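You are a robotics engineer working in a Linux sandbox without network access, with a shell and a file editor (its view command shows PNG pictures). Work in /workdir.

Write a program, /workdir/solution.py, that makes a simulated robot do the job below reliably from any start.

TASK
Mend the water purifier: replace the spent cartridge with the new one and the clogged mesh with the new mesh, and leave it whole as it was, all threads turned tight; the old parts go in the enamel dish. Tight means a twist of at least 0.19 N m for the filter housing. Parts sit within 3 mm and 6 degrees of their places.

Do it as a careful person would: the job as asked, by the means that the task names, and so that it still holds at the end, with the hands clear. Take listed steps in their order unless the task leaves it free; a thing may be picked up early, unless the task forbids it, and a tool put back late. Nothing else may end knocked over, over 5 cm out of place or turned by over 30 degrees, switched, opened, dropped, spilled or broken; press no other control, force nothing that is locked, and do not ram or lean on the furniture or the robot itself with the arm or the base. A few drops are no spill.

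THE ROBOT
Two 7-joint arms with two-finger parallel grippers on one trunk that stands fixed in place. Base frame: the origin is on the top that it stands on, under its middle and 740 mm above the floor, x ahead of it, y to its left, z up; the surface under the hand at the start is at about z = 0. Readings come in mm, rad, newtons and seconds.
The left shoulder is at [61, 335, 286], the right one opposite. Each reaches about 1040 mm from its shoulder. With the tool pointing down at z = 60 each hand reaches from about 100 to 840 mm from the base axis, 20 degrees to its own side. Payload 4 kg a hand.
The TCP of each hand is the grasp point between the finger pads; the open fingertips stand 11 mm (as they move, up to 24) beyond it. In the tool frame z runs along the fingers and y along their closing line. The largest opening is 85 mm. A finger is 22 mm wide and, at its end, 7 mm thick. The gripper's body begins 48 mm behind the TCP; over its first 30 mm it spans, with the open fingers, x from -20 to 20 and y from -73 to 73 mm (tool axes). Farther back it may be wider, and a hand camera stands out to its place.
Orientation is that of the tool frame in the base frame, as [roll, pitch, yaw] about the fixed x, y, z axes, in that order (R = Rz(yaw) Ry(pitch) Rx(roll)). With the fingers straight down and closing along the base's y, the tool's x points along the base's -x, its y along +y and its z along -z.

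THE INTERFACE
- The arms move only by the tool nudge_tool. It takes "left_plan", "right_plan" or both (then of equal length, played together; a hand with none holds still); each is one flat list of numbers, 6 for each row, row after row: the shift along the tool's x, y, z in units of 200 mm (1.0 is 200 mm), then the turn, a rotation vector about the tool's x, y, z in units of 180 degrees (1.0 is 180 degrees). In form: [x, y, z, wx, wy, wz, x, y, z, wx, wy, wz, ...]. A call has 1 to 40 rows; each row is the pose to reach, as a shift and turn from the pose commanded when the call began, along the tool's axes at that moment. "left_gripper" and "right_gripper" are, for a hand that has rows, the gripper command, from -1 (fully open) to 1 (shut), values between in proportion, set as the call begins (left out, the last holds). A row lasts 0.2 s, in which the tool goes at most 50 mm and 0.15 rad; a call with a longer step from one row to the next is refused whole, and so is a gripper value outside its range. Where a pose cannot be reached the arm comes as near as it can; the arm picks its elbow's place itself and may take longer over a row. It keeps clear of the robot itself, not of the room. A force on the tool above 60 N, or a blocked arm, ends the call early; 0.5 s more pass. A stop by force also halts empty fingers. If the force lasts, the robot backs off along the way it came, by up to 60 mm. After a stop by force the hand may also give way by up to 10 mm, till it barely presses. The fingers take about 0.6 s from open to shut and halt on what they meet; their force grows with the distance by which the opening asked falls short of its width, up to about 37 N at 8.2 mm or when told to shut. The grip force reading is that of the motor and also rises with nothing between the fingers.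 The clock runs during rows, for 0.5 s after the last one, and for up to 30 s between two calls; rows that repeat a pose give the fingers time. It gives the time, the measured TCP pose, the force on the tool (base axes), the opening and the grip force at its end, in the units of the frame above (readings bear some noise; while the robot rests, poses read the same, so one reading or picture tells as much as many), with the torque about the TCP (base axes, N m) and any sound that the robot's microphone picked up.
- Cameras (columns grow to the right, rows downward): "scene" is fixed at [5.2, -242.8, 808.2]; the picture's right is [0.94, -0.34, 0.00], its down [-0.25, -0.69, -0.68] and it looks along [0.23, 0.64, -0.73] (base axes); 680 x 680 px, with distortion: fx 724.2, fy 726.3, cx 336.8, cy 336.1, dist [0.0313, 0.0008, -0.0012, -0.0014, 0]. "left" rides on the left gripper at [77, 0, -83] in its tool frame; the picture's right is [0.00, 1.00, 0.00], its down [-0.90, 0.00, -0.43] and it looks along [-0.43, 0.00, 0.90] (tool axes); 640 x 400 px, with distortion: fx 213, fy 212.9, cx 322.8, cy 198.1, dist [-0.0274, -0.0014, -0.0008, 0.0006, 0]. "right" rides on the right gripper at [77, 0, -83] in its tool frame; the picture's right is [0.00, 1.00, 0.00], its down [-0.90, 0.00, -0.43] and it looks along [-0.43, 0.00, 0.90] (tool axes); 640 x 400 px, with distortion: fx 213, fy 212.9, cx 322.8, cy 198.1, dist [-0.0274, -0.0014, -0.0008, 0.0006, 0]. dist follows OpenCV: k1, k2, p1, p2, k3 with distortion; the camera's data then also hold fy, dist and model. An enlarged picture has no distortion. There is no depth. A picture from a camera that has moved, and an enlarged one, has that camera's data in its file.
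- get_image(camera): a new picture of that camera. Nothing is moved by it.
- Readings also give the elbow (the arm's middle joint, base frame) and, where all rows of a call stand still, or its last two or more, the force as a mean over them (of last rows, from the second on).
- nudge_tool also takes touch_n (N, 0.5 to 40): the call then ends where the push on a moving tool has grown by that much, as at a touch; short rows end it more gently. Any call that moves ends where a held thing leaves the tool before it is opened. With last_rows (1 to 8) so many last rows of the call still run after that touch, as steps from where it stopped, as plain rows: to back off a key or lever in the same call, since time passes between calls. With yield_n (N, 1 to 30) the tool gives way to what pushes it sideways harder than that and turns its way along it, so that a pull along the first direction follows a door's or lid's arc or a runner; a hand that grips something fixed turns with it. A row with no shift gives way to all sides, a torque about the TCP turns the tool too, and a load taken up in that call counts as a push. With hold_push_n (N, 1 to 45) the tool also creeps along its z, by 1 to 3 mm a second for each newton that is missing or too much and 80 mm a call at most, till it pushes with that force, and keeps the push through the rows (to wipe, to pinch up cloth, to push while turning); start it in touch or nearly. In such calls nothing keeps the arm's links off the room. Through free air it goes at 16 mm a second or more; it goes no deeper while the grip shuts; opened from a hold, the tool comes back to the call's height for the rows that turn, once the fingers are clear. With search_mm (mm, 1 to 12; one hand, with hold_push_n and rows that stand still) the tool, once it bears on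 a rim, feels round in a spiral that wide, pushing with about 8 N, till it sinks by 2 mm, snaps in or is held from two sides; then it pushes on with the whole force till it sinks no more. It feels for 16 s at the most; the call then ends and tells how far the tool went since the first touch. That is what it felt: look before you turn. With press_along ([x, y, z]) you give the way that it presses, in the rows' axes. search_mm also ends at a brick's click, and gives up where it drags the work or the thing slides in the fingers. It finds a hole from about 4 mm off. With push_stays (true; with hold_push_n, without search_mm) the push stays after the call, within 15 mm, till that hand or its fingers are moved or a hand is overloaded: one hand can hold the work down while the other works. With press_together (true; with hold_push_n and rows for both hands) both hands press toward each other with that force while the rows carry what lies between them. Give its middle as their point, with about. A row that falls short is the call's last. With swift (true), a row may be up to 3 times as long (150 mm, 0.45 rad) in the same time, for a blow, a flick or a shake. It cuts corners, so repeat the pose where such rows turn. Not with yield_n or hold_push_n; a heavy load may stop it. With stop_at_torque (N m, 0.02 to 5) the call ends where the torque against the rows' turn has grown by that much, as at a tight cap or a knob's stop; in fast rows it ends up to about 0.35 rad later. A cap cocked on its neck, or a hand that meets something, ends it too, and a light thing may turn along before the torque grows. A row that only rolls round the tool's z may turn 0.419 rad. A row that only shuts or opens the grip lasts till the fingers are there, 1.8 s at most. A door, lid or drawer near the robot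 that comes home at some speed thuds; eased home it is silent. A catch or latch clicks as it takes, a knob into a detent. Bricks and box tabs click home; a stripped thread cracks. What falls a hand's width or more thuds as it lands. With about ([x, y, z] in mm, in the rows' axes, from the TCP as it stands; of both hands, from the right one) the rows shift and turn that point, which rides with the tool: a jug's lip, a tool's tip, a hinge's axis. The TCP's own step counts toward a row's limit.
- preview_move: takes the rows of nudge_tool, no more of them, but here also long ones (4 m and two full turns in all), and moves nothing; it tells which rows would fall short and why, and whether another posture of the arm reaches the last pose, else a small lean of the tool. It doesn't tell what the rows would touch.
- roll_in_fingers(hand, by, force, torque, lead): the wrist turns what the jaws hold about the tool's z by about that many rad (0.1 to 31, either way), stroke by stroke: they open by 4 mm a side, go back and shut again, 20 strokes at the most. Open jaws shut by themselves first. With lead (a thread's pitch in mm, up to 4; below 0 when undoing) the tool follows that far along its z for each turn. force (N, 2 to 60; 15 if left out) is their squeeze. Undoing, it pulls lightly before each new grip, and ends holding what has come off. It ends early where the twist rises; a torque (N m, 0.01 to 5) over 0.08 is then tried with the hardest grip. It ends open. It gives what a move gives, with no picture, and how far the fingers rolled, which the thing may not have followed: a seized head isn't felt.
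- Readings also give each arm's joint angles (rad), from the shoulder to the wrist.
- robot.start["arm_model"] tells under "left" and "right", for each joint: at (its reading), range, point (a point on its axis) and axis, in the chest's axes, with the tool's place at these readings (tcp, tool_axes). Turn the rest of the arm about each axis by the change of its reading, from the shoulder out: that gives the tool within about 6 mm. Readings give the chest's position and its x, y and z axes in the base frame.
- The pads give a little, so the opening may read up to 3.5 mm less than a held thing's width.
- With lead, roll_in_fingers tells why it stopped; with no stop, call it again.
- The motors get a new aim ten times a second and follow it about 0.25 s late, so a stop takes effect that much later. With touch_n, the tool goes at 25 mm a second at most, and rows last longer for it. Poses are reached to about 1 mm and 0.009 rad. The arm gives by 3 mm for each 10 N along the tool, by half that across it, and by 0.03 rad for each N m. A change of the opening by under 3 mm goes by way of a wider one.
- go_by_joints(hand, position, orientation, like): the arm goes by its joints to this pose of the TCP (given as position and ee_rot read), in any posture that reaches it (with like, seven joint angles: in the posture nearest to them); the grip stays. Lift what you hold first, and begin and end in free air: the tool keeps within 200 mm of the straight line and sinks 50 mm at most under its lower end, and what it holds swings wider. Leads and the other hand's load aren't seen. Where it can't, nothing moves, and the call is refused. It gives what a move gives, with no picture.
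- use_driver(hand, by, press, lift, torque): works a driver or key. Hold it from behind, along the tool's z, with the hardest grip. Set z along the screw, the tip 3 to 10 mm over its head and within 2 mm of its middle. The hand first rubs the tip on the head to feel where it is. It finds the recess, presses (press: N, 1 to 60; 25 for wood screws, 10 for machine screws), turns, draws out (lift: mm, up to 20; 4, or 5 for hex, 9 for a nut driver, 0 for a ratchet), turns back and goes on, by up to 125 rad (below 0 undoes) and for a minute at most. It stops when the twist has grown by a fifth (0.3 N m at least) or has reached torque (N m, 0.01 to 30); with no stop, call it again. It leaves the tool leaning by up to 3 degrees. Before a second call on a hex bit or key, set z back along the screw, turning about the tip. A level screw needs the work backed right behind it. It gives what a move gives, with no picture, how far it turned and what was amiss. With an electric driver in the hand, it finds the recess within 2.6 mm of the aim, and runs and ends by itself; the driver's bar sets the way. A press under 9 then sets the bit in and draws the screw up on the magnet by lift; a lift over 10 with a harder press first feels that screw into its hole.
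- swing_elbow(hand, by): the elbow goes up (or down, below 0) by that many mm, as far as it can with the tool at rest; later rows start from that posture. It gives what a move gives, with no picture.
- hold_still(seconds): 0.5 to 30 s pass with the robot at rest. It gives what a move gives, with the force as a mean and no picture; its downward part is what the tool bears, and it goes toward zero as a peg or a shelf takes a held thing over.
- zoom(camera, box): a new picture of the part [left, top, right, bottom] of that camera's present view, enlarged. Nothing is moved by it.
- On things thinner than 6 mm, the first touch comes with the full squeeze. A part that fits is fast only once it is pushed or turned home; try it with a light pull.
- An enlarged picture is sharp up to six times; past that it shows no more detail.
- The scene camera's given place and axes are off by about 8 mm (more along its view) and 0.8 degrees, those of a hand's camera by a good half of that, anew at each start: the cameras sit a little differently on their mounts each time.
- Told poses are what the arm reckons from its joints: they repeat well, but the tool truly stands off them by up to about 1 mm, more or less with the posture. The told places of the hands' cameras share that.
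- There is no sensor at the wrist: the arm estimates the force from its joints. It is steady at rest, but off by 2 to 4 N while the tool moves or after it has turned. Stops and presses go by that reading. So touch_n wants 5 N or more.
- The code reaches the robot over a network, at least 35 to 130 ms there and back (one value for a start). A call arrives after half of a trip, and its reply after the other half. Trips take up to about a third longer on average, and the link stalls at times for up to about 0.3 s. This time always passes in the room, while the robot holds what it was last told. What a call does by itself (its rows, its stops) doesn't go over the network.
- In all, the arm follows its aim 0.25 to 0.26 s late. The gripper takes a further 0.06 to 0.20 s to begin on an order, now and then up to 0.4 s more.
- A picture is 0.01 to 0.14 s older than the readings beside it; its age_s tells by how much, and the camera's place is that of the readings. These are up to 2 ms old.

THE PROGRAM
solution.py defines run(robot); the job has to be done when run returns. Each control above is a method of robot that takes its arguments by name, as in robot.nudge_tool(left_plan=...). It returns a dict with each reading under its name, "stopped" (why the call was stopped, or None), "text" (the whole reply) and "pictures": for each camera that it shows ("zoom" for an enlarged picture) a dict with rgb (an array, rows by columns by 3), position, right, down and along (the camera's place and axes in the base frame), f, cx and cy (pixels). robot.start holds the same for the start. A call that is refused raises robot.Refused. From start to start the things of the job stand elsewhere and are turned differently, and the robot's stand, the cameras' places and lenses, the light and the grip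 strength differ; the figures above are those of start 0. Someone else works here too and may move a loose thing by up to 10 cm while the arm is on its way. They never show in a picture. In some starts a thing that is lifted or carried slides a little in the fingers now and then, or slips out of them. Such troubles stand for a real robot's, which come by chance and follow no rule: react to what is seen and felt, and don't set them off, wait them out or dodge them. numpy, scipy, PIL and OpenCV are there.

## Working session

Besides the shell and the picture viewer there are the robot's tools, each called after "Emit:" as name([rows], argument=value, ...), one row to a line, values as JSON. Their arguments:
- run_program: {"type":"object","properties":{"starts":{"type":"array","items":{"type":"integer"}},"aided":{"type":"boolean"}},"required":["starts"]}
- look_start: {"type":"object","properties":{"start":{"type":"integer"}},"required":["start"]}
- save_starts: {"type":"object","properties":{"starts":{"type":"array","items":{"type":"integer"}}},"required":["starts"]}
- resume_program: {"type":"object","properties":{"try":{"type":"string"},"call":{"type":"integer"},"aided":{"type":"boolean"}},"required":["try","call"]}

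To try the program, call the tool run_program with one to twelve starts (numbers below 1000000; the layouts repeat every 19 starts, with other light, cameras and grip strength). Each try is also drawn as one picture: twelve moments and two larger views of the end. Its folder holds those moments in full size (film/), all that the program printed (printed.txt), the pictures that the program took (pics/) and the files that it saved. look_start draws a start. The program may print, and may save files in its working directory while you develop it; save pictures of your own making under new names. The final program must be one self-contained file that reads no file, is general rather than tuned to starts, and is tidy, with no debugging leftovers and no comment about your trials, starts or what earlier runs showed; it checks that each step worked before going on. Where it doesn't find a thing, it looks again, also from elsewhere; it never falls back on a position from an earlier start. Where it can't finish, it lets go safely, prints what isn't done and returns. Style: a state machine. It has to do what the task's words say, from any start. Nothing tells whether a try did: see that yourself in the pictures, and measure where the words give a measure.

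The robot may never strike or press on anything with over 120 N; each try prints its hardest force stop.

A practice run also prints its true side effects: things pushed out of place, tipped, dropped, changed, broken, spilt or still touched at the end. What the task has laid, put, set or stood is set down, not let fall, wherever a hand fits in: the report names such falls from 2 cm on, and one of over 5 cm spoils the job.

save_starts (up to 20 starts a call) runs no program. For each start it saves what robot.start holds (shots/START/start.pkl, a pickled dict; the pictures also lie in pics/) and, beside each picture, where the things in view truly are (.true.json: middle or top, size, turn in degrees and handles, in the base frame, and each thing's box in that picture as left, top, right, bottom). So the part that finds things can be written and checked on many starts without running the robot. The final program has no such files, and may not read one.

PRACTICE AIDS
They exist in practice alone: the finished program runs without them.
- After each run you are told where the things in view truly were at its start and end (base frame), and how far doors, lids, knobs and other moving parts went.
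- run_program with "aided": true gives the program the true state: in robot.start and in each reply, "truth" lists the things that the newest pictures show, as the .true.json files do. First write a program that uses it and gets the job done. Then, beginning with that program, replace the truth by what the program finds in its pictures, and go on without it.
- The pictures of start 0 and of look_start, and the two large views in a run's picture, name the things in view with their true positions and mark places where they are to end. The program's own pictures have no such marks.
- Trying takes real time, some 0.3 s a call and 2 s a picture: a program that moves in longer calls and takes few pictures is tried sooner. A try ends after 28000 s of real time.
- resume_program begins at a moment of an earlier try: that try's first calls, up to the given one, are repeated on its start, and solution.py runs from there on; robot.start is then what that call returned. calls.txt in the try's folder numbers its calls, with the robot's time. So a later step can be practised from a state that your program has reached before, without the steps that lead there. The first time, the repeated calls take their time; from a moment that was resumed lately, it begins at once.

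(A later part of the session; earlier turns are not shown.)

```bash
cd /workdir; cat dev/src/c_arm.py dev/src/d_room.py
```

```text
# ---------------------------------------------------------------- moving

UPPER_ARM, FOREARM, HAND = 421, 314, 310
WIDEST = 85
ROLL_STEP = 0.19


class Setback(Exception):
    """A step did not work out; the job takes stock and tries again."""


def tool_axes(poses):
    return turned(poses[..., 3], poses[..., 4]) * [1, -1, -1]


def shifted(poses, shift):
    poses = np.array(poses, float)
    poses[..., :3] += shift
    return poses


def raised(poses, height):
    """The poses, lifted to that height if they are lower."""
    poses = np.array(poses, float)
    poses[..., 2] = np.maximum(poses[..., 2], height)
    return poses


def line(start, goal, step=35, turn=0.12):
    change = np.r_[goal[:3] - start[:3], wrap(goal[3] - start[3]), goal[4] - start[4]]
    count = int(max(np.linalg.norm(change[:3]) / step, np.linalg.norm(change[3:]) / turn)) + 1
    return start + np.linspace(0, 1, count + 1)[1:, None] * change


class Arm:
    """One arm with its gripper and camera. aim and aim_axes follow the commanded pose."""

    def __init__(self, robot, hand):
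        self.robot, self.hand, self.reading = robot, hand, robot.start
        column = robot.start["arm_model"][hand]["point"][0]
        self.shoulder = np.array([column[0], column[1], 0]) + robot.start["chest position"]
        self.side = np.sign(self.shoulder[1])
        self.camera = Camera()
        self.sync()
        picture = robot.start["pictures"][hand]
        mount = {key: self.aim_axes.T @ picture[key] for key in ("right", "down", "along")}
        mount["position"] = self.aim_axes.T @ (picture["position"] - self.aim)
        self.finder = View({**picture, **mount}, self.camera, [])

    def read(self, name):
        return np.array(self.reading[f"{self.hand}_{name}"], float)

    @property
    def place(self):
        return self.read("position")

    @property
    def axes(self):
        return Rotation.from_euler("xyz", self.read("ee_rot")).as_matrix()

    @property
    def opening(self):
        return float(self.read("grip_width"))

    @property
    def pose(self):
        axes = self.aim_axes
        return np.r_[self.aim, np.arctan2(axes[0, 1], -axes[1, 1]), np.arctan2(-axes[2, 0], -axes[2, 2])]

    def sync(self):
        """Reckons on from the measured pose, so that the next move makes up for what is off."""
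        self.aim, self.aim_axes = self.place, self.axes

    def wrist(self, poses):
        return poses[..., :3] - HAND * tool_axes(poses)[..., 2] - self.shoulder

    def posture(self, poses):
        """The joint angles that reach the poses with the elbow up."""
        wrist = self.wrist(poses)
        span = np.clip(np.linalg.norm(wrist, axis=-1), UPPER_ARM - FOREARM + 1, UPPER_ARM + FOREARM - 1)
        elbow = np.arccos((span ** 2 - UPPER_ARM ** 2 - FOREARM ** 2) / (2 * UPPER_ARM * FOREARM))
        shoulder = np.arccos(unit(wrist)[..., 2]) - np.arcsin(FOREARM * np.sin(elbow) / span)
        rest = np.swapaxes(turned(bearing(wrist), shoulder + elbow), -1, -2) @ tool_axes(poses)
        return np.stack([
            -self.side * bearing(wrist), shoulder, 0 * elbow, elbow, self.side * bearing(rest[..., 2]),
            np.arccos(np.clip(rest[..., 2, 2], -1, 1)), -self.side * bearing(rest[..., 2, :])], -1)

    def ease(self, poses):
        """How far the joints stay from their limits: below 0 is out of reach, 1 is comfortable."""
        joints = self.posture(poses)
        low, high = [-2.7, -2, -1, 0.35, -1.9, 0.2, -2.65], [2.7, 2, 1, 2.49, 1.9, 1.95, 2.65]
        room = np.minimum(joints - low, high - joints) / [0.3, 0.3, 1, 0.35, 0.5, 0.25, 0.5]
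        room[..., 3] = np.minimum((joints[..., 3] - low[3]) / 0.35, (high[3] - joints[..., 3]) / 0.1)
        return np.minimum(room.min(-1), 1)

    def swing(self, start, goal):
        """The poses of a move that takes the wrist round the shoulder."""
        def polar(pose):
            wrist = self.wrist(pose)
            return [bearing(wrist), np.hypot(*wrist[:2]), pose[2], wrap(pose[3] - bearing(wrist)), pose[4]]

        angle, radius, height, turn, lean = np.linspace(polar(start), polar(goal), 600).T
        places = self.shoulder + radius[:, None] * toward(angle) \
            - HAND * np.sin(lean)[:, None] * toward(angle + turn)
        poses = np.c_[places[:, :2], height, angle + turn, lean]
        steps = np.diff(poses, axis=0)
        rows = np.maximum(np.linalg.norm(steps[:, :3], axis=1) / 40, np.linalg.norm(steps[:, 3:], axis=1) / 0.13)
        rows = np.r_[0, np.cumsum(rows + 1e-9)]
        marks = np.linspace(0, rows[-1], int(rows[-1]) + 2)[1:]
        return np.stack([np.interp(marks, rows, column) for column in poses.T], -1)

    def plan(self, poses):
        shifts = (poses[:, :3] - self.aim) @ self.aim_axes / 200
        turns = Rotation.from_matrix(self.aim_axes.T @ tool_axes(poses)).as_rotvec() / np.pi
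        return {f"{self.hand}_plan": np.c_[shifts, turns].ravel().tolist()}

    def can_follow(self, poses):
        some = np.unique(np.linspace(0, len(poses) - 1, 40).round().astype(int))
        try:
            reply = self.robot.preview_move(**self.plan(poses[some]))
        except self.robot.Refused:
            return False
        return not any("fall short" in key for key in reply)

    def play(self, poses, rest=2, **options):
        """Moves through the poses in one call; tells whether it got to the end without a stop."""
        poses = np.vstack([poses] + [poses[-1]] * rest)
        self.reading = self.robot.nudge_tool(**self.plan(poses), **options)
        self.aim, self.aim_axes = poses[-1, :3], tool_axes(poses[-1])
        if any("out of reach" in key for key in self.reading):
            self.sync()
            raise Setback("the arm fell short")
        if self.reading["stopped"]:
            self.sync()
        return not self.reading["stopped"]

    def travel(self, poses):
        """Moves through free air, and brings the elbow back up whenever it drifts aside."""
        for stretch in np.array_split(poses, 1 + len(poses) // 22):
            if not self.play(stretch, rest=1):
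                raise Setback(self.reading["stopped"])
            if abs(self.read("joint angles")[2]) > 0.45:
                self.take_posture(stretch[-1])

    def take_posture(self, pose):
        angles = Rotation.from_matrix(tool_axes(pose)).as_euler("xyz")
        try:
            self.reading = self.robot.go_by_joints(
                hand=self.hand, position=pose[:3].tolist(), orientation=angles.tolist(),
                like=self.posture(pose).tolist())
        except self.robot.Refused:
            return False
        self.sync()
        if self.reading["stopped"]:
            raise Setback(self.reading["stopped"])
        return True

    def go(self, pose, step=25):
        """Moves straight to a pose nearby."""
        self.sync()
        poses = line(self.pose, pose, step)
        for stretch in np.array_split(poses, 1 + len(poses) // 38):
            if not self.play(stretch):
                raise Setback(self.reading["stopped"])

    def line_up(self, pose, point=(0, 0, 0)):
        """Goes to the pose until that point of the tool frame is truly over its place."""
        for _ in range(3):
            self.go(pose)
            if apart(self.place + self.axes @ point, pose[:3] + tool_axes(pose) @ point) < 0.35:
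                break

    def feel(self, pose, step, depth):
        """Feels its way down to the pose; tells whether it got below the height depth."""
        for _ in range(8):
            self.sync()
            height = self.place[2]
            if self.play(line(self.pose, pose, step)[:38], touch_n=7) and self.place[2] > self.aim[2] + 1.5:
                self.relax()
            if self.place[2] < depth or self.place[2] > height - 1:
                break
        return self.place[2] < depth

    def wait(self, seconds):
        self.reading = self.robot.hold_still(seconds=seconds)
        self.sync()

    def relax(self):
        """Stops pushing."""
        self.play(np.r_[self.place, self.pose[3:]][None], rest=0)

    def jaws(self, opening):
        command = float(np.clip(1 - 2 * opening / WIDEST, -1, 1))
        self.play(self.pose[None], rest=0, **{f"{self.hand}_gripper": command})

    def roll(self, angle, rise=0.0, step=ROLL_STEP, **options):
        """Turns the upright tool, anticlockwise from above; tells whether it got to the end."""
        shares = np.linspace(0, 1, int(abs(angle) / step) + 2)[1:, None]
        return self.play(self.pose + shares * [0, 0, rise, angle, 0], **options)

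    def look(self, things=(), margin=12):
        """Takes a picture: of the whole view or, enlarged, of the things."""
        if things:
            points = np.vstack([thing.world(lump.corners) for thing in things for lump in thing.lumps])
            points, size = (points - self.place) @ self.axes, self.finder.size
            spots = np.clip(self.finder.project(points), 0, size)
            reach = np.ptp(spots, axis=0) / 2 + margin / self.finder.grain(points[points[:, 2].argmin()])
            reach = size * np.clip((reach / size).max(), 0.09, 0.49)
            middle = np.clip((spots.min(0) + spots.max(0)) / 2, reach, size - reach)
            box = np.r_[middle - reach, middle + reach].round().astype(int).tolist()
            picture = self.robot.zoom(camera=self.hand, box=box)["pictures"]["zoom"]
        else:
            picture = self.robot.get_image(camera=self.hand)["pictures"][self.hand]
        balls = hand_balls(self.opening)
        balls = balls[balls[:, 2] > -80]
        return View(picture, self.camera, np.c_[self.place + balls[:, :3] @ self.axes.T, balls[:, 3]])


# ---------------------------------------------------------------- the table and what is on it

SHUT_HEIGHT = 30
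ENOUGH_EDGES = 0.33
ENOUGH_COLOUR = 0.15
TABLE_AREA = np.array([[-120, -620], [700, 620]])


class Table:
    """Where the things are, as far as the camera has told."""

    def __init__(self, stand):
        self.stand, self.wall, self.leaflet = stand, make_wall(), make_leaflet()
        self.foot, self.neck = make_foot(), make_neck()
        self.dish = make_tray("enamel dish", WHITE, 180, 30)
        self.tray = make_tray("blue tray", TRAY_BLUE, 170, 12)
        self.housing, self.retainer = make_housing(), make_retainer()
        self.cartridge = make_cartridge("new cartridge", CAP_BLUE, PLEATS)
        self.mesh = make_mesh("new mesh", GREEN, WIRE)
        self.worn = [make_cartridge("spent cartridge", FADED_BLUE, SILT), make_mesh("clogged mesh", OLIVE, SILT)]
        self.wanted = [self.cartridge, self.mesh, self.retainer, self.housing]
        self.mounted, self.held, self.overviews = [], None, []
        for part in (*self.worn, self.retainer):
            self.mount(part, part.seat)
        self.mount(self.housing, SHUT_HEIGHT)
        self.unknown = {group[0] for group in self.groups()}
        self.missing, self.given_up = set(self.unknown), set()

    def mount(self, part, height):
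        part.place, part.axes = self.foot.world(height * UP), self.foot.axes
        if part not in self.mounted:
            self.mounted.append(part)

    def unmount(self, part):
        if part in self.mounted:
            self.mounted.remove(part)

    @property
    def purifier(self):
        return [self.foot, self.neck, *self.mounted]

    @property
    def loose(self):
        return [part for part in self.wanted + self.worn if part not in self.mounted and part is not self.held]

    def groups(self):
        return [self.purifier] + [[thing] for thing in (self.leaflet, self.dish, self.tray, *self.loose)]

    def screens(self):
        things = [thing for group in self.groups() if group[0] not in self.missing for thing in group]
        return [self.stand, *things, *([self.held] if self.held else [])]

    def obstacles(self, skip=()):
        things = [thing for group in self.groups() if group[0] not in self.unknown for thing in group]
        if self.leaflet in things:
            self.wall.place, self.wall.axes = self.leaflet.place, self.leaflet.axes
            things.append(self.wall)
        return [thing for thing in (self.stand, *things) if thing not in skip]

    def gap(self, points, skip=()):
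        return np.min([thing.gap(points) for thing in self.obstacles(skip)], 0)

    def floor(self, places):
        """The places, set on whatever bears a part there."""
        places = places * [1, 1, 0]
        for thing, height, margin in ((self.tray, 4, -3), (self.dish, 4, -3), (self.foot, 30, -8)):
            if thing not in self.missing:
                places[..., 2] = np.where(thing.covers(places, margin), height, places[..., 2])
        return places

    def in_dish(self, part):
        return part in self.loose and self.dish.covers(part.middle, -20) and part.middle[2] < 60

    def bare(self, places):
        """Whether the overviews show an empty surface at each place and round it."""
        points = self.floor(places[:, None] + np.vstack([loop(radius, 0, count=8) for radius in (15, 45)]))
        shown = [view.likeness(colour)[view.pixels(points)] for view in self.overviews for colour in (WOOD, TRAY_BLUE)]
        return (np.max(shown, 0) > 0.6).all(1)

    def options(self, thing, reach, fallen):
        """The poses, as (places, axes), in which to look for a thing within reach of its last place."""
        low, high = TABLE_AREA
        if thing not in self.unknown:
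            low, high = np.maximum(low, thing.middle[:2] - reach), np.minimum(high, thing.middle[:2] + reach)
        step = 4 if isinstance(thing, Part) else 14 if thing is self.leaflet else 9
        places = grid(np.arange(low[0], high[0], step), np.arange(low[1], high[1], step), 0)
        yaws = np.arange(24) * FULL_TURN / 24
        if not isinstance(thing, Part):
            for other in (self.foot, self.leaflet, self.dish, self.tray):
                if other is not thing and other not in self.missing:
                    places = places[~other.covers(places, 25)]
            return [(places, turned(yaw)) for yaw in (yaws[:12] if thing in (self.dish, self.tray) else yaws)]
        attitudes = [turned(0.0)]
        if fallen:
            attitudes += [turned(0.0, np.pi)] + [turned(yaw, np.pi / 2) for yaw in yaws]
        places, options = self.floor(places), []
        for axes in attitudes:
            lowest = min((lump.corners @ axes[2]).min() for lump in thing.lumps)
            options.append((places - axes[:, 2] * [1, 1, 0] * thing.height / 2 - lowest * UP, axes))
        return options

    def find(self, group, views, reach=2000, fallen=False):
        """Looks for things that move as one, and tells whether the views show them."""
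        first, before = group[0], Body(group)
        edges, colours = search(group, views, self.screens(), self.options(first, reach, fallen))
        if edges > ENOUGH_EDGES and colours > ENOUGH_COLOUR:
            self.missing.discard(first)
            self.unknown.discard(first)
        else:
            before.put(np.zeros(6))
            self.missing.add(first)
        return first not in self.missing

    def refresh(self, view):
        """Follows up the things that a wide view shows well, in case they have been moved."""
        for group in self.groups():
            first, body = group[0], Body(group, group[0].middle)
            screens = [thing for thing in self.screens() if thing not in group]
            if first in self.missing or view.grain(first.middle) > 2 or Outline(view, group, screens).share < 0.5:
                continue
            if fit(body, [view], screens, (3, 3, 0, 0, 0, 0.03)) < ENOUGH_EDGES:
                body.put(np.zeros(6))
                self.find(group, [view], 140)

    def measure_purifier(self, view):
        body = Body(self.purifier)
        if fit(body, [view], self.screens(), (6, 6, 0, 0, 0, 0.01)) < ENOUGH_EDGES:
            body.put(np.zeros(6))
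            self.missing.add(self.foot)
            raise Setback("the purifier is not where it was")

    def measure(self, part, view):
        """Measures a part that stands upright or, if that fits clearly worse, one that leans or lies."""
        before, upright = Body([part]), (0, None)
        if part.axes[2, 2] > 0.98:
            part.place, part.axes = part.middle - UP * part.height / 2, np.eye(3)
            upright = fit(Body([part]), [view], self.screens(), (7, 7, 4, 0, 0, 0)), Body([part])
        quality = upright[0]
        if quality < 0.6:
            before.put(np.zeros(6))
            quality = fit(Body([part], part.middle, part.axes), [view], self.screens(), (7, 7, 7, 0.15, 0.15, 0))
            if quality < upright[0] + 0.1 and upright[1]:
                upright[1].put(np.zeros(6))
                quality = upright[0]
        if quality < ENOUGH_EDGES:
            before.put(np.zeros(6))
            self.unmount(part)
            self.missing.add(part)
            raise Setback(f"the {part.name} is not where it was")


# ---------------------------------------------------------------- planning

CARRY_HEIGHT = 158
LEANS = (0, 0.25, -0.25, 0.5, -0.5, 0.75, -0.75, 1.0, -1.0)
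HEADINGS = np.arange(32) * FULL_TURN / 32
PLAY = 17


class Hold:
    """How a part sits in the fingers: its origin and axes in the tool frame."""

    def __init__(self, part, place, axes):
        self.part, self.offset, self.axes = part, axes.T @ (part.place - place), axes.T @ part.axes

    @property
    def lean(self):
        """The lean of the tool at which the part is upright."""
        return np.arctan2(-self.axes[0, 2], -self.axes[2, 2])

    def follow(self, place, axes):
        self.part.place, self.part.axes = place + axes @ self.offset, axes @ self.axes

    def poses(self, spots, headings):
        """The poses of the tool that stand the part on the spots."""
        poses = np.c_[spots, headings, np.full(len(spots), self.lean)]
        return shifted(poses, -tool_axes(poses) @ self.offset)

    def balls(self):
        heights = np.linspace(0, self.part.height, 7)
        skin = np.vstack([loop(self.part.radius, height, count=12) for height in heights])
        return np.c_[skin @ self.axes.T + self.offset, np.zeros(len(skin))]


class Planner:
    """Chooses poses and ways that are within reach and clear of the things."""

    def __init__(self, arm, table):
        self.arm, self.table = arm, table

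    def clearance(self, poses, balls, skip=()):
        points = poses[:, None, :3] + balls[:, :3] @ np.swapaxes(tool_axes(poses), 1, 2)
        return (np.minimum(self.table.gap(points, skip), 3 * points[..., 2] - 2 * balls[:, 3]) - balls[:, 3]).min(1)

    def cost(self, poses, balls, skip=()):
        """What speaks against each pose: infinite if it is out of reach or too near to something."""
        ease, cost = self.arm.ease(poses), np.full(len(poses), np.inf)
        good = ease > 0
        if good.any():
            room = np.minimum(self.clearance(poses[good], balls, skip), 35)
            turn = self.arm.posture(poses[good])[:, 6]
            cost[good] = np.where(room > 3, (1 - ease[good]) ** 2 + 2 * (1 - room / 35) ** 2 + 0.02 * turn ** 2, np.inf)
        return cost

    def route(self, goal, hold=None, then=()):
        """A clear way to the goal from which the arm can go on to further poses, or None."""
        arm = self.arm
        arm.sync()
        balls = hand_balls(arm.opening)
        if hold:
            balls = np.vstack([balls, hold.balls()])
        start = arm.pose
        needed = min(15, self.clearance(np.array([start, goal]), balls).min() - 2)
        for height in [0, *np.arange(max(start[2], goal[2]), 400, 40)]:
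            up, over = raised(start, height), raised(goal, height)
            legs = [arm.swing(up, over)]
            if up[2] > start[2]:
                legs = [line(start, up), up] + legs
            if over[2] > goal[2]:
                legs = legs + [over, line(over, goal)]
            way = np.vstack(legs)
            if arm.ease(way).min() > min(0, arm.ease(start)) - 0.1 and self.clearance(way, balls).min() > needed \
                    and arm.can_follow(np.vstack([way, *then])):
                return way
        return None

    def grips(self, part, lean, headings=None):
        """The poses that take the part so that it is upright when the tool has that lean."""
        axis = part.axes[:, 2]
        if headings is None:
            headings = np.r_[HEADINGS, bearing(axis), bearing(axis) + np.pi]
            headings = headings[abs(toward(headings + np.pi / 2) @ axis) < 0.02]
        leans = wrap(lean + np.arctan2(toward(headings) @ axis, axis[2]))
        poses = np.c_[np.tile(part.world(part.grip * UP), (len(leans), 1)), headings, leans]

        def overreach(height, angle):
            return fingertip(part.width) + (11 * abs(np.sin(angle)) - height) / np.maximum(np.cos(angle), 0.1)

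        above_floor = poses[:, 2] - self.table.floor(poses[:, :3])[:, 2] - 4
        back = np.maximum(overreach(above_floor, leans), max(overreach(part.grip - part.ledge, lean), 0))
        return shifted(poses, -back[:, None] * tool_axes(poses)[..., 2])

    @staticmethod
    def over(poses, part):
        return raised(poses, max(CARRY_HEIGHT + 22, part.top + 50))

    @staticmethod
    def outlooks(poses, spots):
        """For poses that set a part on the spots: those above, and those aside that show the spots."""
        above = shifted(poses, (CARRY_HEIGHT - spots[:, 2:]) * UP)
        return above, shifted(above, -np.clip(55 - 130 * poses[:, 4:], 0, 80) * toward(poses[:, 3]))

    def spots(self, part, parking):
        """The places where the part may be set down, and what speaks against each."""
        table = self.table
        if parking:
            spots = table.floor(table.foot.place + grid(np.arange(-360, 361, 18), np.arange(-360, 361, 18), 0))
            spots = spots[table.bare(spots) & ~table.dish.covers(spots) & (spots[:, 0] > 60)]
            spots = spots[self.arm.ease(np.c_[spots + 30 * UP, bearing(spots - self.arm.shoulder), 0 * spots[:, 0]]) > 0]
            cost = apart(spots, table.foot.place) / 300 + np.maximum(1 - table.gap(spots + 90 * UP, [part]) / 110, 0) * 3
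            for other in table.loose:
                cost += (other is not part) * np.maximum(1 - apart(spots, other.middle) / 170, 0) * 3
        elif part in table.worn:
            local = grid((-52, -40, -25, 0, 25, 40, 52), (-36, -18, 0, 18, 36), 0)
            spots = table.floor(table.dish.world(local))
            cost = apart(abs(local), np.array([40, 0])) / 30 - apart(spots, self.arm.shoulder) / 400
        else:
            return table.foot.world(part.seat * UP)[None], np.zeros(1)
        room = np.min([table.gap(spots + height * UP, [part]) for height in (6, 25, 70)], 0) - part.radius
        cost = cost + np.maximum(1 - room / 30, 0)
        best = [i for i in np.argsort(cost) if room[i] > 10][:14]
        return spots[best], cost[best]

    def deliveries(self, hold, spots, spot_costs):
        """The ways to set the part down, best first, as (cost, spot, pose)."""
        if not len(spots):
            return []
        which, headings = grid(np.arange(len(spots)), HEADINGS).T
        spots, cost = spots[which.astype(int)], spot_costs[which.astype(int)]
        poses, balls = hold.poses(spots, headings), hand_balls(hold.part.width + PLAY)
        skip = [hold.part] + (self.table.mounted if apart(spots[0], self.table.foot.place) < 5 else [])
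        costs = [self.cost(stage, balls, skip) for stage in (poses, *self.outlooks(poses, spots))]
        cost = cost + np.max(costs, 0)
        return [(cost[i], spots[i], poses[i]) for i in np.argsort(cost) if np.isfinite(cost[i])]

    def pick(self, part, parking):
        """The best grip on the part that also serves to set it down, and the way to above it."""
        spots, balls = self.spots(part, parking), hand_balls(part.width + PLAY)
        skip = [part] + (self.table.mounted if apart(part.middle, self.table.foot.place) < 15 else [])
        choices = []
        for lean in LEANS:
            poses = self.grips(part, lean)
            cost = np.maximum(self.cost(poses, balls, skip), self.cost(self.over(poses, part), balls, skip))
            cost += 1.5 * lean ** 2 + (part in self.table.wanted) * max(-lean, 0)
            if np.isfinite(cost).any():
                hold = Hold(part, poses[cost.argmin(), :3], tool_axes(poses[cost.argmin()]))
                for onward, _, _ in self.deliveries(hold, *spots)[:1]:
                    choices += [(c + onward, lean, pose) for c, pose in zip(cost, poses) if np.isfinite(c)]
        for _, lean, pose in sorted(choices, key=lambda choice: choice[0])[:30]:
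            way = self.route(self.over(pose, part), then=[pose])
            if way is not None:
                return lean, pose[3], way
        raise Setback(f"no grip on the {part.name} is within reach")

    def deliver(self, hold, parking):
        """The best spot and heading for the held part, and the way to a pose that shows the spot."""
        for _, spot, pose in self.deliveries(hold, *self.spots(hold.part, parking))[:40]:
            above, aside = self.outlooks(pose[None], spot[None])
            way = self.route(aside[0], hold, then=[above, pose])
            if way is not None:
                return spot, pose[3], way
        raise Setback(f"no place for the {hold.part.name} is within reach")

    def strokes(self, direction):
        """The widest stroke that the upright hand can make on the housing, and the way to its start."""
        housing, balls = self.table.housing, hand_balls(WIDEST)
        turns = np.arange(-16, 17) * 0.15
        poses = self.grips(housing, 0, bearing(housing.place - self.arm.shoulder) + turns)
        poses[:, 4] = 0
        free = (self.clearance(poses, balls, self.table.mounted) > 12) & (self.arm.ease(poses) > 0)
        for count in (26, 22, 18, 14, 10, 7):
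            starts = [i for i in range(len(turns) - count) if free[i:i + count + 1].all()]
            for i in sorted(starts, key=lambda i: abs(turns[i] + turns[i + count]))[::3]:
                stroke = poses[i:i + count + 1][::direction]
                way = self.route(self.over(stroke[0], housing), then=stroke)
                if way is not None:
                    return stroke[0, 3], count * 0.15, way
        raise Setback("the hand has no room to turn the housing")
```

```bash
cd /workdir; cat dev/src/e_job.py
```

```text
# ---------------------------------------------------------------- the job

PITCH = 3
THREAD = 3 * FULL_TURN
WRIST_GIVE = 0.03
TIGHT = 0.45
MOST_SETBACKS = 25

# Viewpoints as (bearing from the shoulder toward the other arm, distance, turn of the wrist).
OVERVIEWS = ((0.76, 305, 0), (0.5, 210, -1.6), (1.12, 520, -2.1), (1.05, 520, -0.5), (1.15, 445, 1.9), (0.85, 260, 1.9))
FAR_VIEWS = ((0.0, 300, 2), (-0.5, 260, 2), (0.6, 520, 2), (1.25, 590, 2), (1.25, 590, -2), (1.9, 200, -2))
# Views for the calibration as (turn of the wrist, height, offset toward the camera's side, lean).
CLOSE_VIEWS = ((2.2, 215, 0, 0), (1.5, 290, -60, 0), (0.75, 200, -55, 0), (0.3, 190, 10, 0), (0, 200, 0, 0.45),
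               (-0.2, 215, -10, -0.35), (-0.8, 215, 0, 0), (-1.5, 290, 30, 0), (-2.2, 200, -45, 0))


class State(Enum):
    PREPARE = auto()
    SURVEY = auto()
    CALIBRATE = auto()
    CHOOSE = auto()
    UNSCREW = auto()
    FETCH = auto()
    CARRY = auto()
    SET_DOWN = auto()
    TIGHTEN = auto()
    INSPECT = auto()
    RECOVER = auto()
    GIVE_UP = auto()
    END = auto()


class Job:
    """The state machine: the method named after a state does its work and gives the next state."""

    def __init__(self, robot):
        self.robot = robot
        self.arm, self.idle = Arm(robot, "right"), Arm(robot, "left")
        self.waiting = np.r_[self.idle.shoulder + [260, 10 * self.idle.side, 405], 0, -0.7]
        self.table = Table(make_stand([self.arm.shoulder, self.idle.shoulder], self.waiting[:3]))
        self.planner = Planner(self.arm, self.table)
        self.prepared = self.calibrated = self.tight = self.inspected = False
        self.engaged = THREAD
        self.part = self.hold = self.spot = self.heading = None
        self.parking = False

    def run(self):
        state, setbacks = State.PREPARE, 0
        while state is not State.END:
            try:
                state = getattr(self, state.name.lower())()
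            except (Setback, self.robot.Refused) as trouble:
                print(f"{state.name}: {trouble}")
                setbacks += 1
                if state is State.GIVE_UP:
                    break
                state = State.RECOVER if setbacks < MOST_SETBACKS else State.GIVE_UP
        undone = self.undone()
        print("Not done: " + "; ".join(undone) if undone else "The purifier is mended.")

    def undone(self):
        table = self.table
        left = [f"the {part.name} is not in the dish" for part in table.worn if not table.in_dish(part)]
        left += [f"the {part.name} is not fitted" for part in table.wanted if part not in table.mounted]
        if not self.tight:
            left.append("the housing has not been turned tight")
        return left if left or self.inspected else ["the result has not been checked"]

    # -- states

    def prepare(self):
        for arm in (self.idle, self.arm):
            arm.sync()
            arm.go(raised(arm.pose, 430), step=40)
        if not (self.idle.take_posture(self.waiting) and self.arm.take_posture(self.viewpoint(*OVERVIEWS[0], 400))):
            raise Setback("the arms cannot take their working postures")
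        self.prepared = True
        return State.CHOOSE

    def choose(self):
        table = self.table
        if not self.prepared:
            return State.PREPARE
        if table.missing - table.given_up:
            return State.SURVEY
        if not self.calibrated:
            return State.CALIBRATE
        if self.hold:
            return State.CARRY
        astray = [part for part in table.loose if apart(part.middle, table.foot.place) < 75]
        astray += [part for part in table.worn if part in table.loose and not table.in_dish(part)]
        sound = table.mounted == table.wanted[:len(table.mounted)]
        due = table.wanted[len(table.mounted):][:1] if sound else []
        if astray:
            self.part = astray[0]
        elif not sound:
            self.part = table.mounted[-1]
        elif due:
            self.part = due[0]
        else:
            return State.INSPECT if self.tight else State.TIGHTEN
        self.parking = self.part not in table.worn + due
        return State.UNSCREW if self.part is table.housing and self.part in table.mounted else State.FETCH

    def survey(self):
        """Looks for what is missing: round its last place, over the table, then farther afield."""
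        table, views = self.table, []
        rounds = [(OVERVIEWS, 2000), (FAR_VIEWS, 2000)]
        lost = [thing for thing in table.missing - table.given_up if thing not in table.unknown]
        if lost:
            way = lost[0].middle - self.arm.shoulder
            near = [(-self.arm.side * bearing(way), np.hypot(*way[:2]) + step, turn)
                    for step, turn in ((-40, -1.3), (40, 0), (-40, 1.3))]
            rounds.insert(0, (near, 260))
        for viewpoints, reach in rounds:
            for angle, distance, turn in viewpoints:
                poses = [self.viewpoint(angle, np.clip(distance, 200, farthest), turn, height)
                         for farthest in (620, 520, 420, 300) for height in ((260, 350) if reach < 2000 else (350, 290))]
                if any(self.try_to_reach(pose) for pose in poses):
                    views.append(self.look())
            if not views:
                continue
            if not table.overviews:
                self.arm.camera.balance(views)
                table.overviews = list(views)
            for group in table.groups():
                if group[0] in table.missing - table.given_up:
                    table.find(group, views, reach, fallen=group[0] not in table.unknown or viewpoints is FAR_VIEWS)
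            if not table.missing - table.given_up:
                return State.CHOOSE
        table.given_up |= table.missing & {table.leaflet, table.tray}
        for thing in table.missing - table.given_up:
            print(f"The {thing.name} is nowhere to be seen.")
            return State.GIVE_UP
        return State.CHOOSE

    def calibrate(self):
        table, views = self.table, []
        for turn, height, offset, lean in CLOSE_VIEWS:
            heading = bearing(table.foot.place - self.arm.shoulder) - self.arm.side * turn
            if self.try_to_reach(np.r_[table.foot.place + offset * toward(heading) + height * UP, heading, lean]):
                views.append(self.look(table.purifier[1:], 25))
        if len(views) < 5 or calibrate(self.arm.camera, table.purifier, views, table.screens()) < 0.5:
            self.arm.camera.error = np.zeros(7)
            table.missing.add(table.foot)
            raise Setback("the views of the purifier do not agree")
        for group in table.groups()[1:]:
            if group[0] not in table.missing:
                fit(Body(group, group[0].middle), table.overviews, table.screens(), (7, 7, 0, 0, 0, 0.04))
        self.calibrated = True
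        return State.CHOOSE

    def unscrew(self):
        arm, table = self.arm, self.table
        heading, sweep = self.reach_housing(1)
        goal = min(-0.4, self.engaged - 1.5)
        while self.engaged > goal + 0.01:
            self.grip_housing(heading, 5 if self.engaged > THREAD - 1 else 2)
            self.turn_housing(min(sweep, self.engaged - goal))
        arm.relax()
        pose = arm.pose
        arm.go(shifted(pose, 14 * UP), step=4)
        foot = Body([table.foot])
        fit(foot, [self.look()], table.screens(), (5, 5, 14, 0, 0, 0.3))
        risen = table.foot.place[2] - foot.pivot[2]
        foot.put(np.zeros(6))
        if risen > 7:
            arm.feel(shifted(pose, -3 * UP), 2, pose[2] + 2)
            raise Setback("the thread still holds")
        self.engaged = 0
        return self.take(Hold(table.housing, pose[:3], tool_axes(pose)))

    def fetch(self):
        arm, table, part = self.arm, self.table, self.part
        arm.jaws(part.width + PLAY)
        lean, heading, way = self.planner.pick(part, self.parking)
        arm.travel(way)
        expected = part.world(part.grip * UP)
        if self.glance():
            return State.CHOOSE
        view = self.look([table.neck, part] if part in table.mounted else [part])
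        if part in table.mounted:
            table.measure_purifier(view)
        table.measure(part, view)
        if apart(part.world(part.grip * UP), expected) > 15:
            return State.CHOOSE
        poses = self.planner.grips(part, lean)
        pose = poses[abs(wrap(poses[:, 3] - heading)).argmin()]
        self.straddle(part, pose)
        arm.line_up(pose)
        self.close_on(part)
        hold = Hold(part, arm.place, arm.axes)
        hold.offset[1] = 0
        return self.take(hold)

    def carry(self):
        table = self.table
        self.measure_hold()
        self.spot, self.heading, way = self.planner.deliver(self.hold, self.parking)
        self.arm.travel(way)
        self.check_hold()
        if self.glance():
            return State.CHOOSE
        if self.part in table.wanted and not self.parking:
            table.measure_purifier(self.look(table.purifier[1:]))
            self.spot = table.foot.world(self.part.seat * UP)
        return State.SET_DOWN

    def set_down(self):
        arm, table, part = self.arm, self.table, self.part
        fitting = part in table.wanted and not self.parking
        entry = max([46] + [other.top for other in table.mounted]) + 7 if fitting else self.spot[2] + 14
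        tries = np.vstack([np.zeros((2, 3)), loop(1, 0, count=6), loop(2, 0, count=8)]) if fitting else np.zeros((2, 3))
        arm.go(self.pose_for(self.spot * [1, 1, 0] + CARRY_HEIGHT * UP))
        arm.go(self.pose_for(self.spot * [1, 1, 0] + entry * UP))
        self.measure_hold()
        for offset in tries:
            spot = self.spot + offset
            arm.line_up(self.pose_for(spot * [1, 1, 0] + (entry - 3) * UP), self.hold.offset)
            pose = self.pose_for(spot)
            arm.feel(shifted(pose, -8 * UP), 2.5, pose[2] + 2)
            self.measure_hold()
            if part.place[2] < spot[2] + 2.5:
                break
            entry = part.place[2] + 7
            arm.go(shifted(arm.pose, 6 * UP))
        else:
            table.missing.add(table.foot if fitting or self.parking else table.dish)
            raise Setback(f"the {part.name} does not go down")
        arm.jaws(part.width + PLAY)
        self.hold = table.held = None
        part.axes = np.eye(3)
        arm.go(self.planner.over(arm.pose, part))
        table.measure(part, self.look([part]))
        if fitting:
            if apart(part.place, self.spot) > 4 or part.place[2] > self.spot[2] + 3 or part.axes[2, 2] < 0.997:
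                raise Setback(f"the {part.name} is not in its seat")
            table.mount(part, part.seat)
        return State.CHOOSE

    def tighten(self):
        """Runs the housing down its thread, then turns it step by step until the twist is felt."""
        arm, table = self.arm, self.table
        heading, sweep = self.reach_housing(-1)
        while self.engaged < THREAD - 1.01:
            self.grip_housing(heading, 2)
            if not self.turn_housing(-min(sweep, THREAD - 1 - self.engaged), stop_at_torque=0.6):
                break
        while not self.tight:
            if self.engaged > THREAD + FULL_TURN:
                self.engaged = 0
                table.unmount(table.housing)
                raise Setback("the thread does not take")
            self.grip_housing(heading, 4)
            slack = arm.read("wrist_torque")[2]
            for _ in range(int(sweep / 0.1)):
                self.turn_housing(-0.1, step=0.04)
                lag = Rotation.from_matrix(arm.axes @ arm.aim_axes.T).as_rotvec()[2]
                if 0.7 * lag / WRIST_GIVE + 0.3 * (arm.read("wrist_torque")[2] - slack) > TIGHT:
                    self.tight = True
                    break
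        arm.relax()
        arm.jaws(WIDEST)
        arm.go(self.planner.over(arm.pose, table.housing))
        return State.CHOOSE

    def inspect(self):
        """Checks the housing and the dish once more, and takes the hand away."""
        table, housing = self.table, self.table.housing
        if self.glance():
            return State.CHOOSE
        table.measure(housing, self.look([housing]))
        if housing.place[2] > table.foot.place[2] + SHUT_HEIGHT + 3:
            print("The housing is tight but has not come down.")
            return State.GIVE_UP
        way = table.dish.place - self.arm.shoulder
        any(self.try_to_reach(self.viewpoint(-self.arm.side * bearing(way), distance, -1.5, 260))
            for distance in np.arange(np.hypot(*way[:2]), 200, -50))
        if self.glance():
            return State.CHOOSE
        self.try_to_reach(self.viewpoint(*OVERVIEWS[0], 350))
        self.inspected = True
        return State.END

    def recover(self):
        """Gets the hand clear, with the part if it is still in the fingers."""
        arm, table = self.arm, self.table
        arm.wait(1)
        if self.hold and not self.holds(self.part):
            table.missing.add(self.part)
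            self.hold.follow(arm.place, arm.axes)
            self.part.place = table.floor(self.part.place)
            self.hold = table.held = None
        if self.hold:
            self.lift()
        else:
            arm.jaws(min(max(arm.opening, 45) + 12, WIDEST))
            arm.go(raised(arm.pose, CARRY_HEIGHT + 50))
        return State.CHOOSE

    def give_up(self):
        """Sets down what the hand holds, lets go and withdraws."""
        arm = self.arm
        self.recover()
        if self.hold:
            try:
                self.spot, self.heading, way = self.planner.deliver(self.hold, parking=True)
                arm.travel(way)
                arm.go(self.pose_for(self.spot + CARRY_HEIGHT * UP))
            except Setback as trouble:
                print(f"The {self.part.name} is set down where it is: {trouble}")
            arm.feel(arm.pose * [1, 1, 0, 1, 1], 4, 0)
            arm.jaws(self.part.width + PLAY)
            self.hold = self.table.held = None
            arm.go(raised(arm.pose, arm.pose[2] + CARRY_HEIGHT))
        return State.END

    # -- steps that the states share

    def viewpoint(self, angle, distance, turn, height):
        angle, turn = -self.arm.side * angle, -self.arm.side * turn
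        return np.r_[(self.arm.shoulder + distance * toward(angle))[:2], height, angle + turn, 0]

    def try_to_reach(self, pose):
        balls = np.vstack([hand_balls(WIDEST), *([self.hold.balls()] if self.hold else [])])
        if self.arm.ease(pose) < 0 or self.planner.clearance(pose[None], balls)[0] < 15:
            return False
        way = self.planner.route(pose, self.hold)
        if way is not None:
            self.arm.travel(way)
        return way is not None

    def look(self, *framing):
        if self.hold:
            self.hold.follow(self.arm.place, self.arm.axes)
        return self.arm.look(*framing)

    def glance(self):
        """Takes a wide look round; tells whether something has moved or gone."""
        table = self.table
        before = [(group[0], group[0].world(group[0].high), group[0].place) for group in table.groups()]
        table.refresh(self.look())
        return bool(table.missing - table.given_up) or any(
            max(apart(thing.world(thing.high), corner) / 2, apart(thing.place, place)) > 8 for thing, corner, place in before)

    def straddle(self, part, pose):
        """Lowers the open fingers to both sides of the part."""
        self.arm.go(self.planner.over(pose, part))
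        self.arm.go(raised(pose, part.top + 30))
        if not self.arm.feel(shifted(pose, 2 * UP), 4.5, pose[2] + 4):
            raise Setback(f"the fingers met something on their way to the {part.name}")

    def holds(self, part):
        return abs(self.arm.opening - part.width + 1) < 4

    def close_on(self, part):
        self.arm.jaws(0)
        if not self.holds(part):
            raise Setback(f"the fingers missed the {part.name}")

    def take(self, hold):
        self.hold, self.table.held = hold, hold.part
        self.table.unmount(hold.part)
        self.lift()
        return State.CARRY

    def lift(self):
        arm = self.arm
        arm.sync()
        lowest = (arm.place + self.hold.balls()[:, :3] @ arm.axes.T)[:, 2].min()
        arm.go(shifted(arm.pose, max(CARRY_HEIGHT - lowest, 0) * UP), step=12)

    def check_hold(self):
        if not self.holds(self.part):
            raise Setback(f"the {self.part.name} has slipped out")

    def measure_hold(self):
        """Looks how the part sits in the fingers now."""
        self.check_hold()
        arm, part = self.arm, self.part
        view = self.look([part])
        if fit(Body([part], arm.place, arm.axes), [view], [], (7, 0.5, 18, 0.004, 0.25, 0)) > ENOUGH_EDGES:
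            self.hold = Hold(part, arm.place, arm.axes)
        self.hold.follow(arm.place, arm.axes)

    def pose_for(self, spot):
        return self.hold.poses(spot[None], [self.heading])[0]

    def housing_grip(self, heading):
        """The pose that grips the housing at the height to which its thread has brought it."""
        housing = self.table.housing
        self.table.mount(housing, housing.seat - PITCH * np.clip(self.engaged, 0, THREAD) / FULL_TURN)
        return np.r_[housing.world(housing.grip * UP), heading, 0]

    def reach_housing(self, direction):
        """Sets the open fingers round the housing; gives the first heading and the angle of a stroke."""
        table = self.table
        self.arm.jaws(table.housing.width + PLAY)
        heading, sweep, way = self.planner.strokes(direction)
        self.arm.travel(way)
        if self.glance():
            raise Setback("things have been moved")
        table.measure_purifier(self.look(table.purifier[1:]))
        self.straddle(table.housing, self.housing_grip(heading))
        self.heading = heading
        return heading, sweep

    def grip_housing(self, heading, press):
        """Takes a fresh grip at the start of a stroke, and bears down so that the foot stays put."""
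        arm = self.arm
        if self.heading != heading:
            arm.jaws(self.table.housing.width + PLAY)
            arm.roll(heading - self.heading, 3, rest=0)
            self.heading = heading
        arm.line_up(self.housing_grip(heading))
        self.close_on(self.table.housing)
        arm.play(shifted(arm.pose, -press * UP)[None], rest=0)

    def turn_housing(self, angle, **options):
        arm, height = self.arm, self.housing_grip(0)[2]
        before, self.engaged = self.engaged, self.engaged - angle
        through = arm.roll(angle, self.housing_grip(0)[2] - height, **options)
        if not through:
            angle = angle / 2 + wrap(arm.pose[3] - self.heading - angle / 2)
            self.engaged = before - angle
        self.heading += angle
        if not through and "stop_at_torque" not in options:
            raise Setback(arm.reading["stopped"])
        return through


def run(robot):
    Job(robot).run()
```

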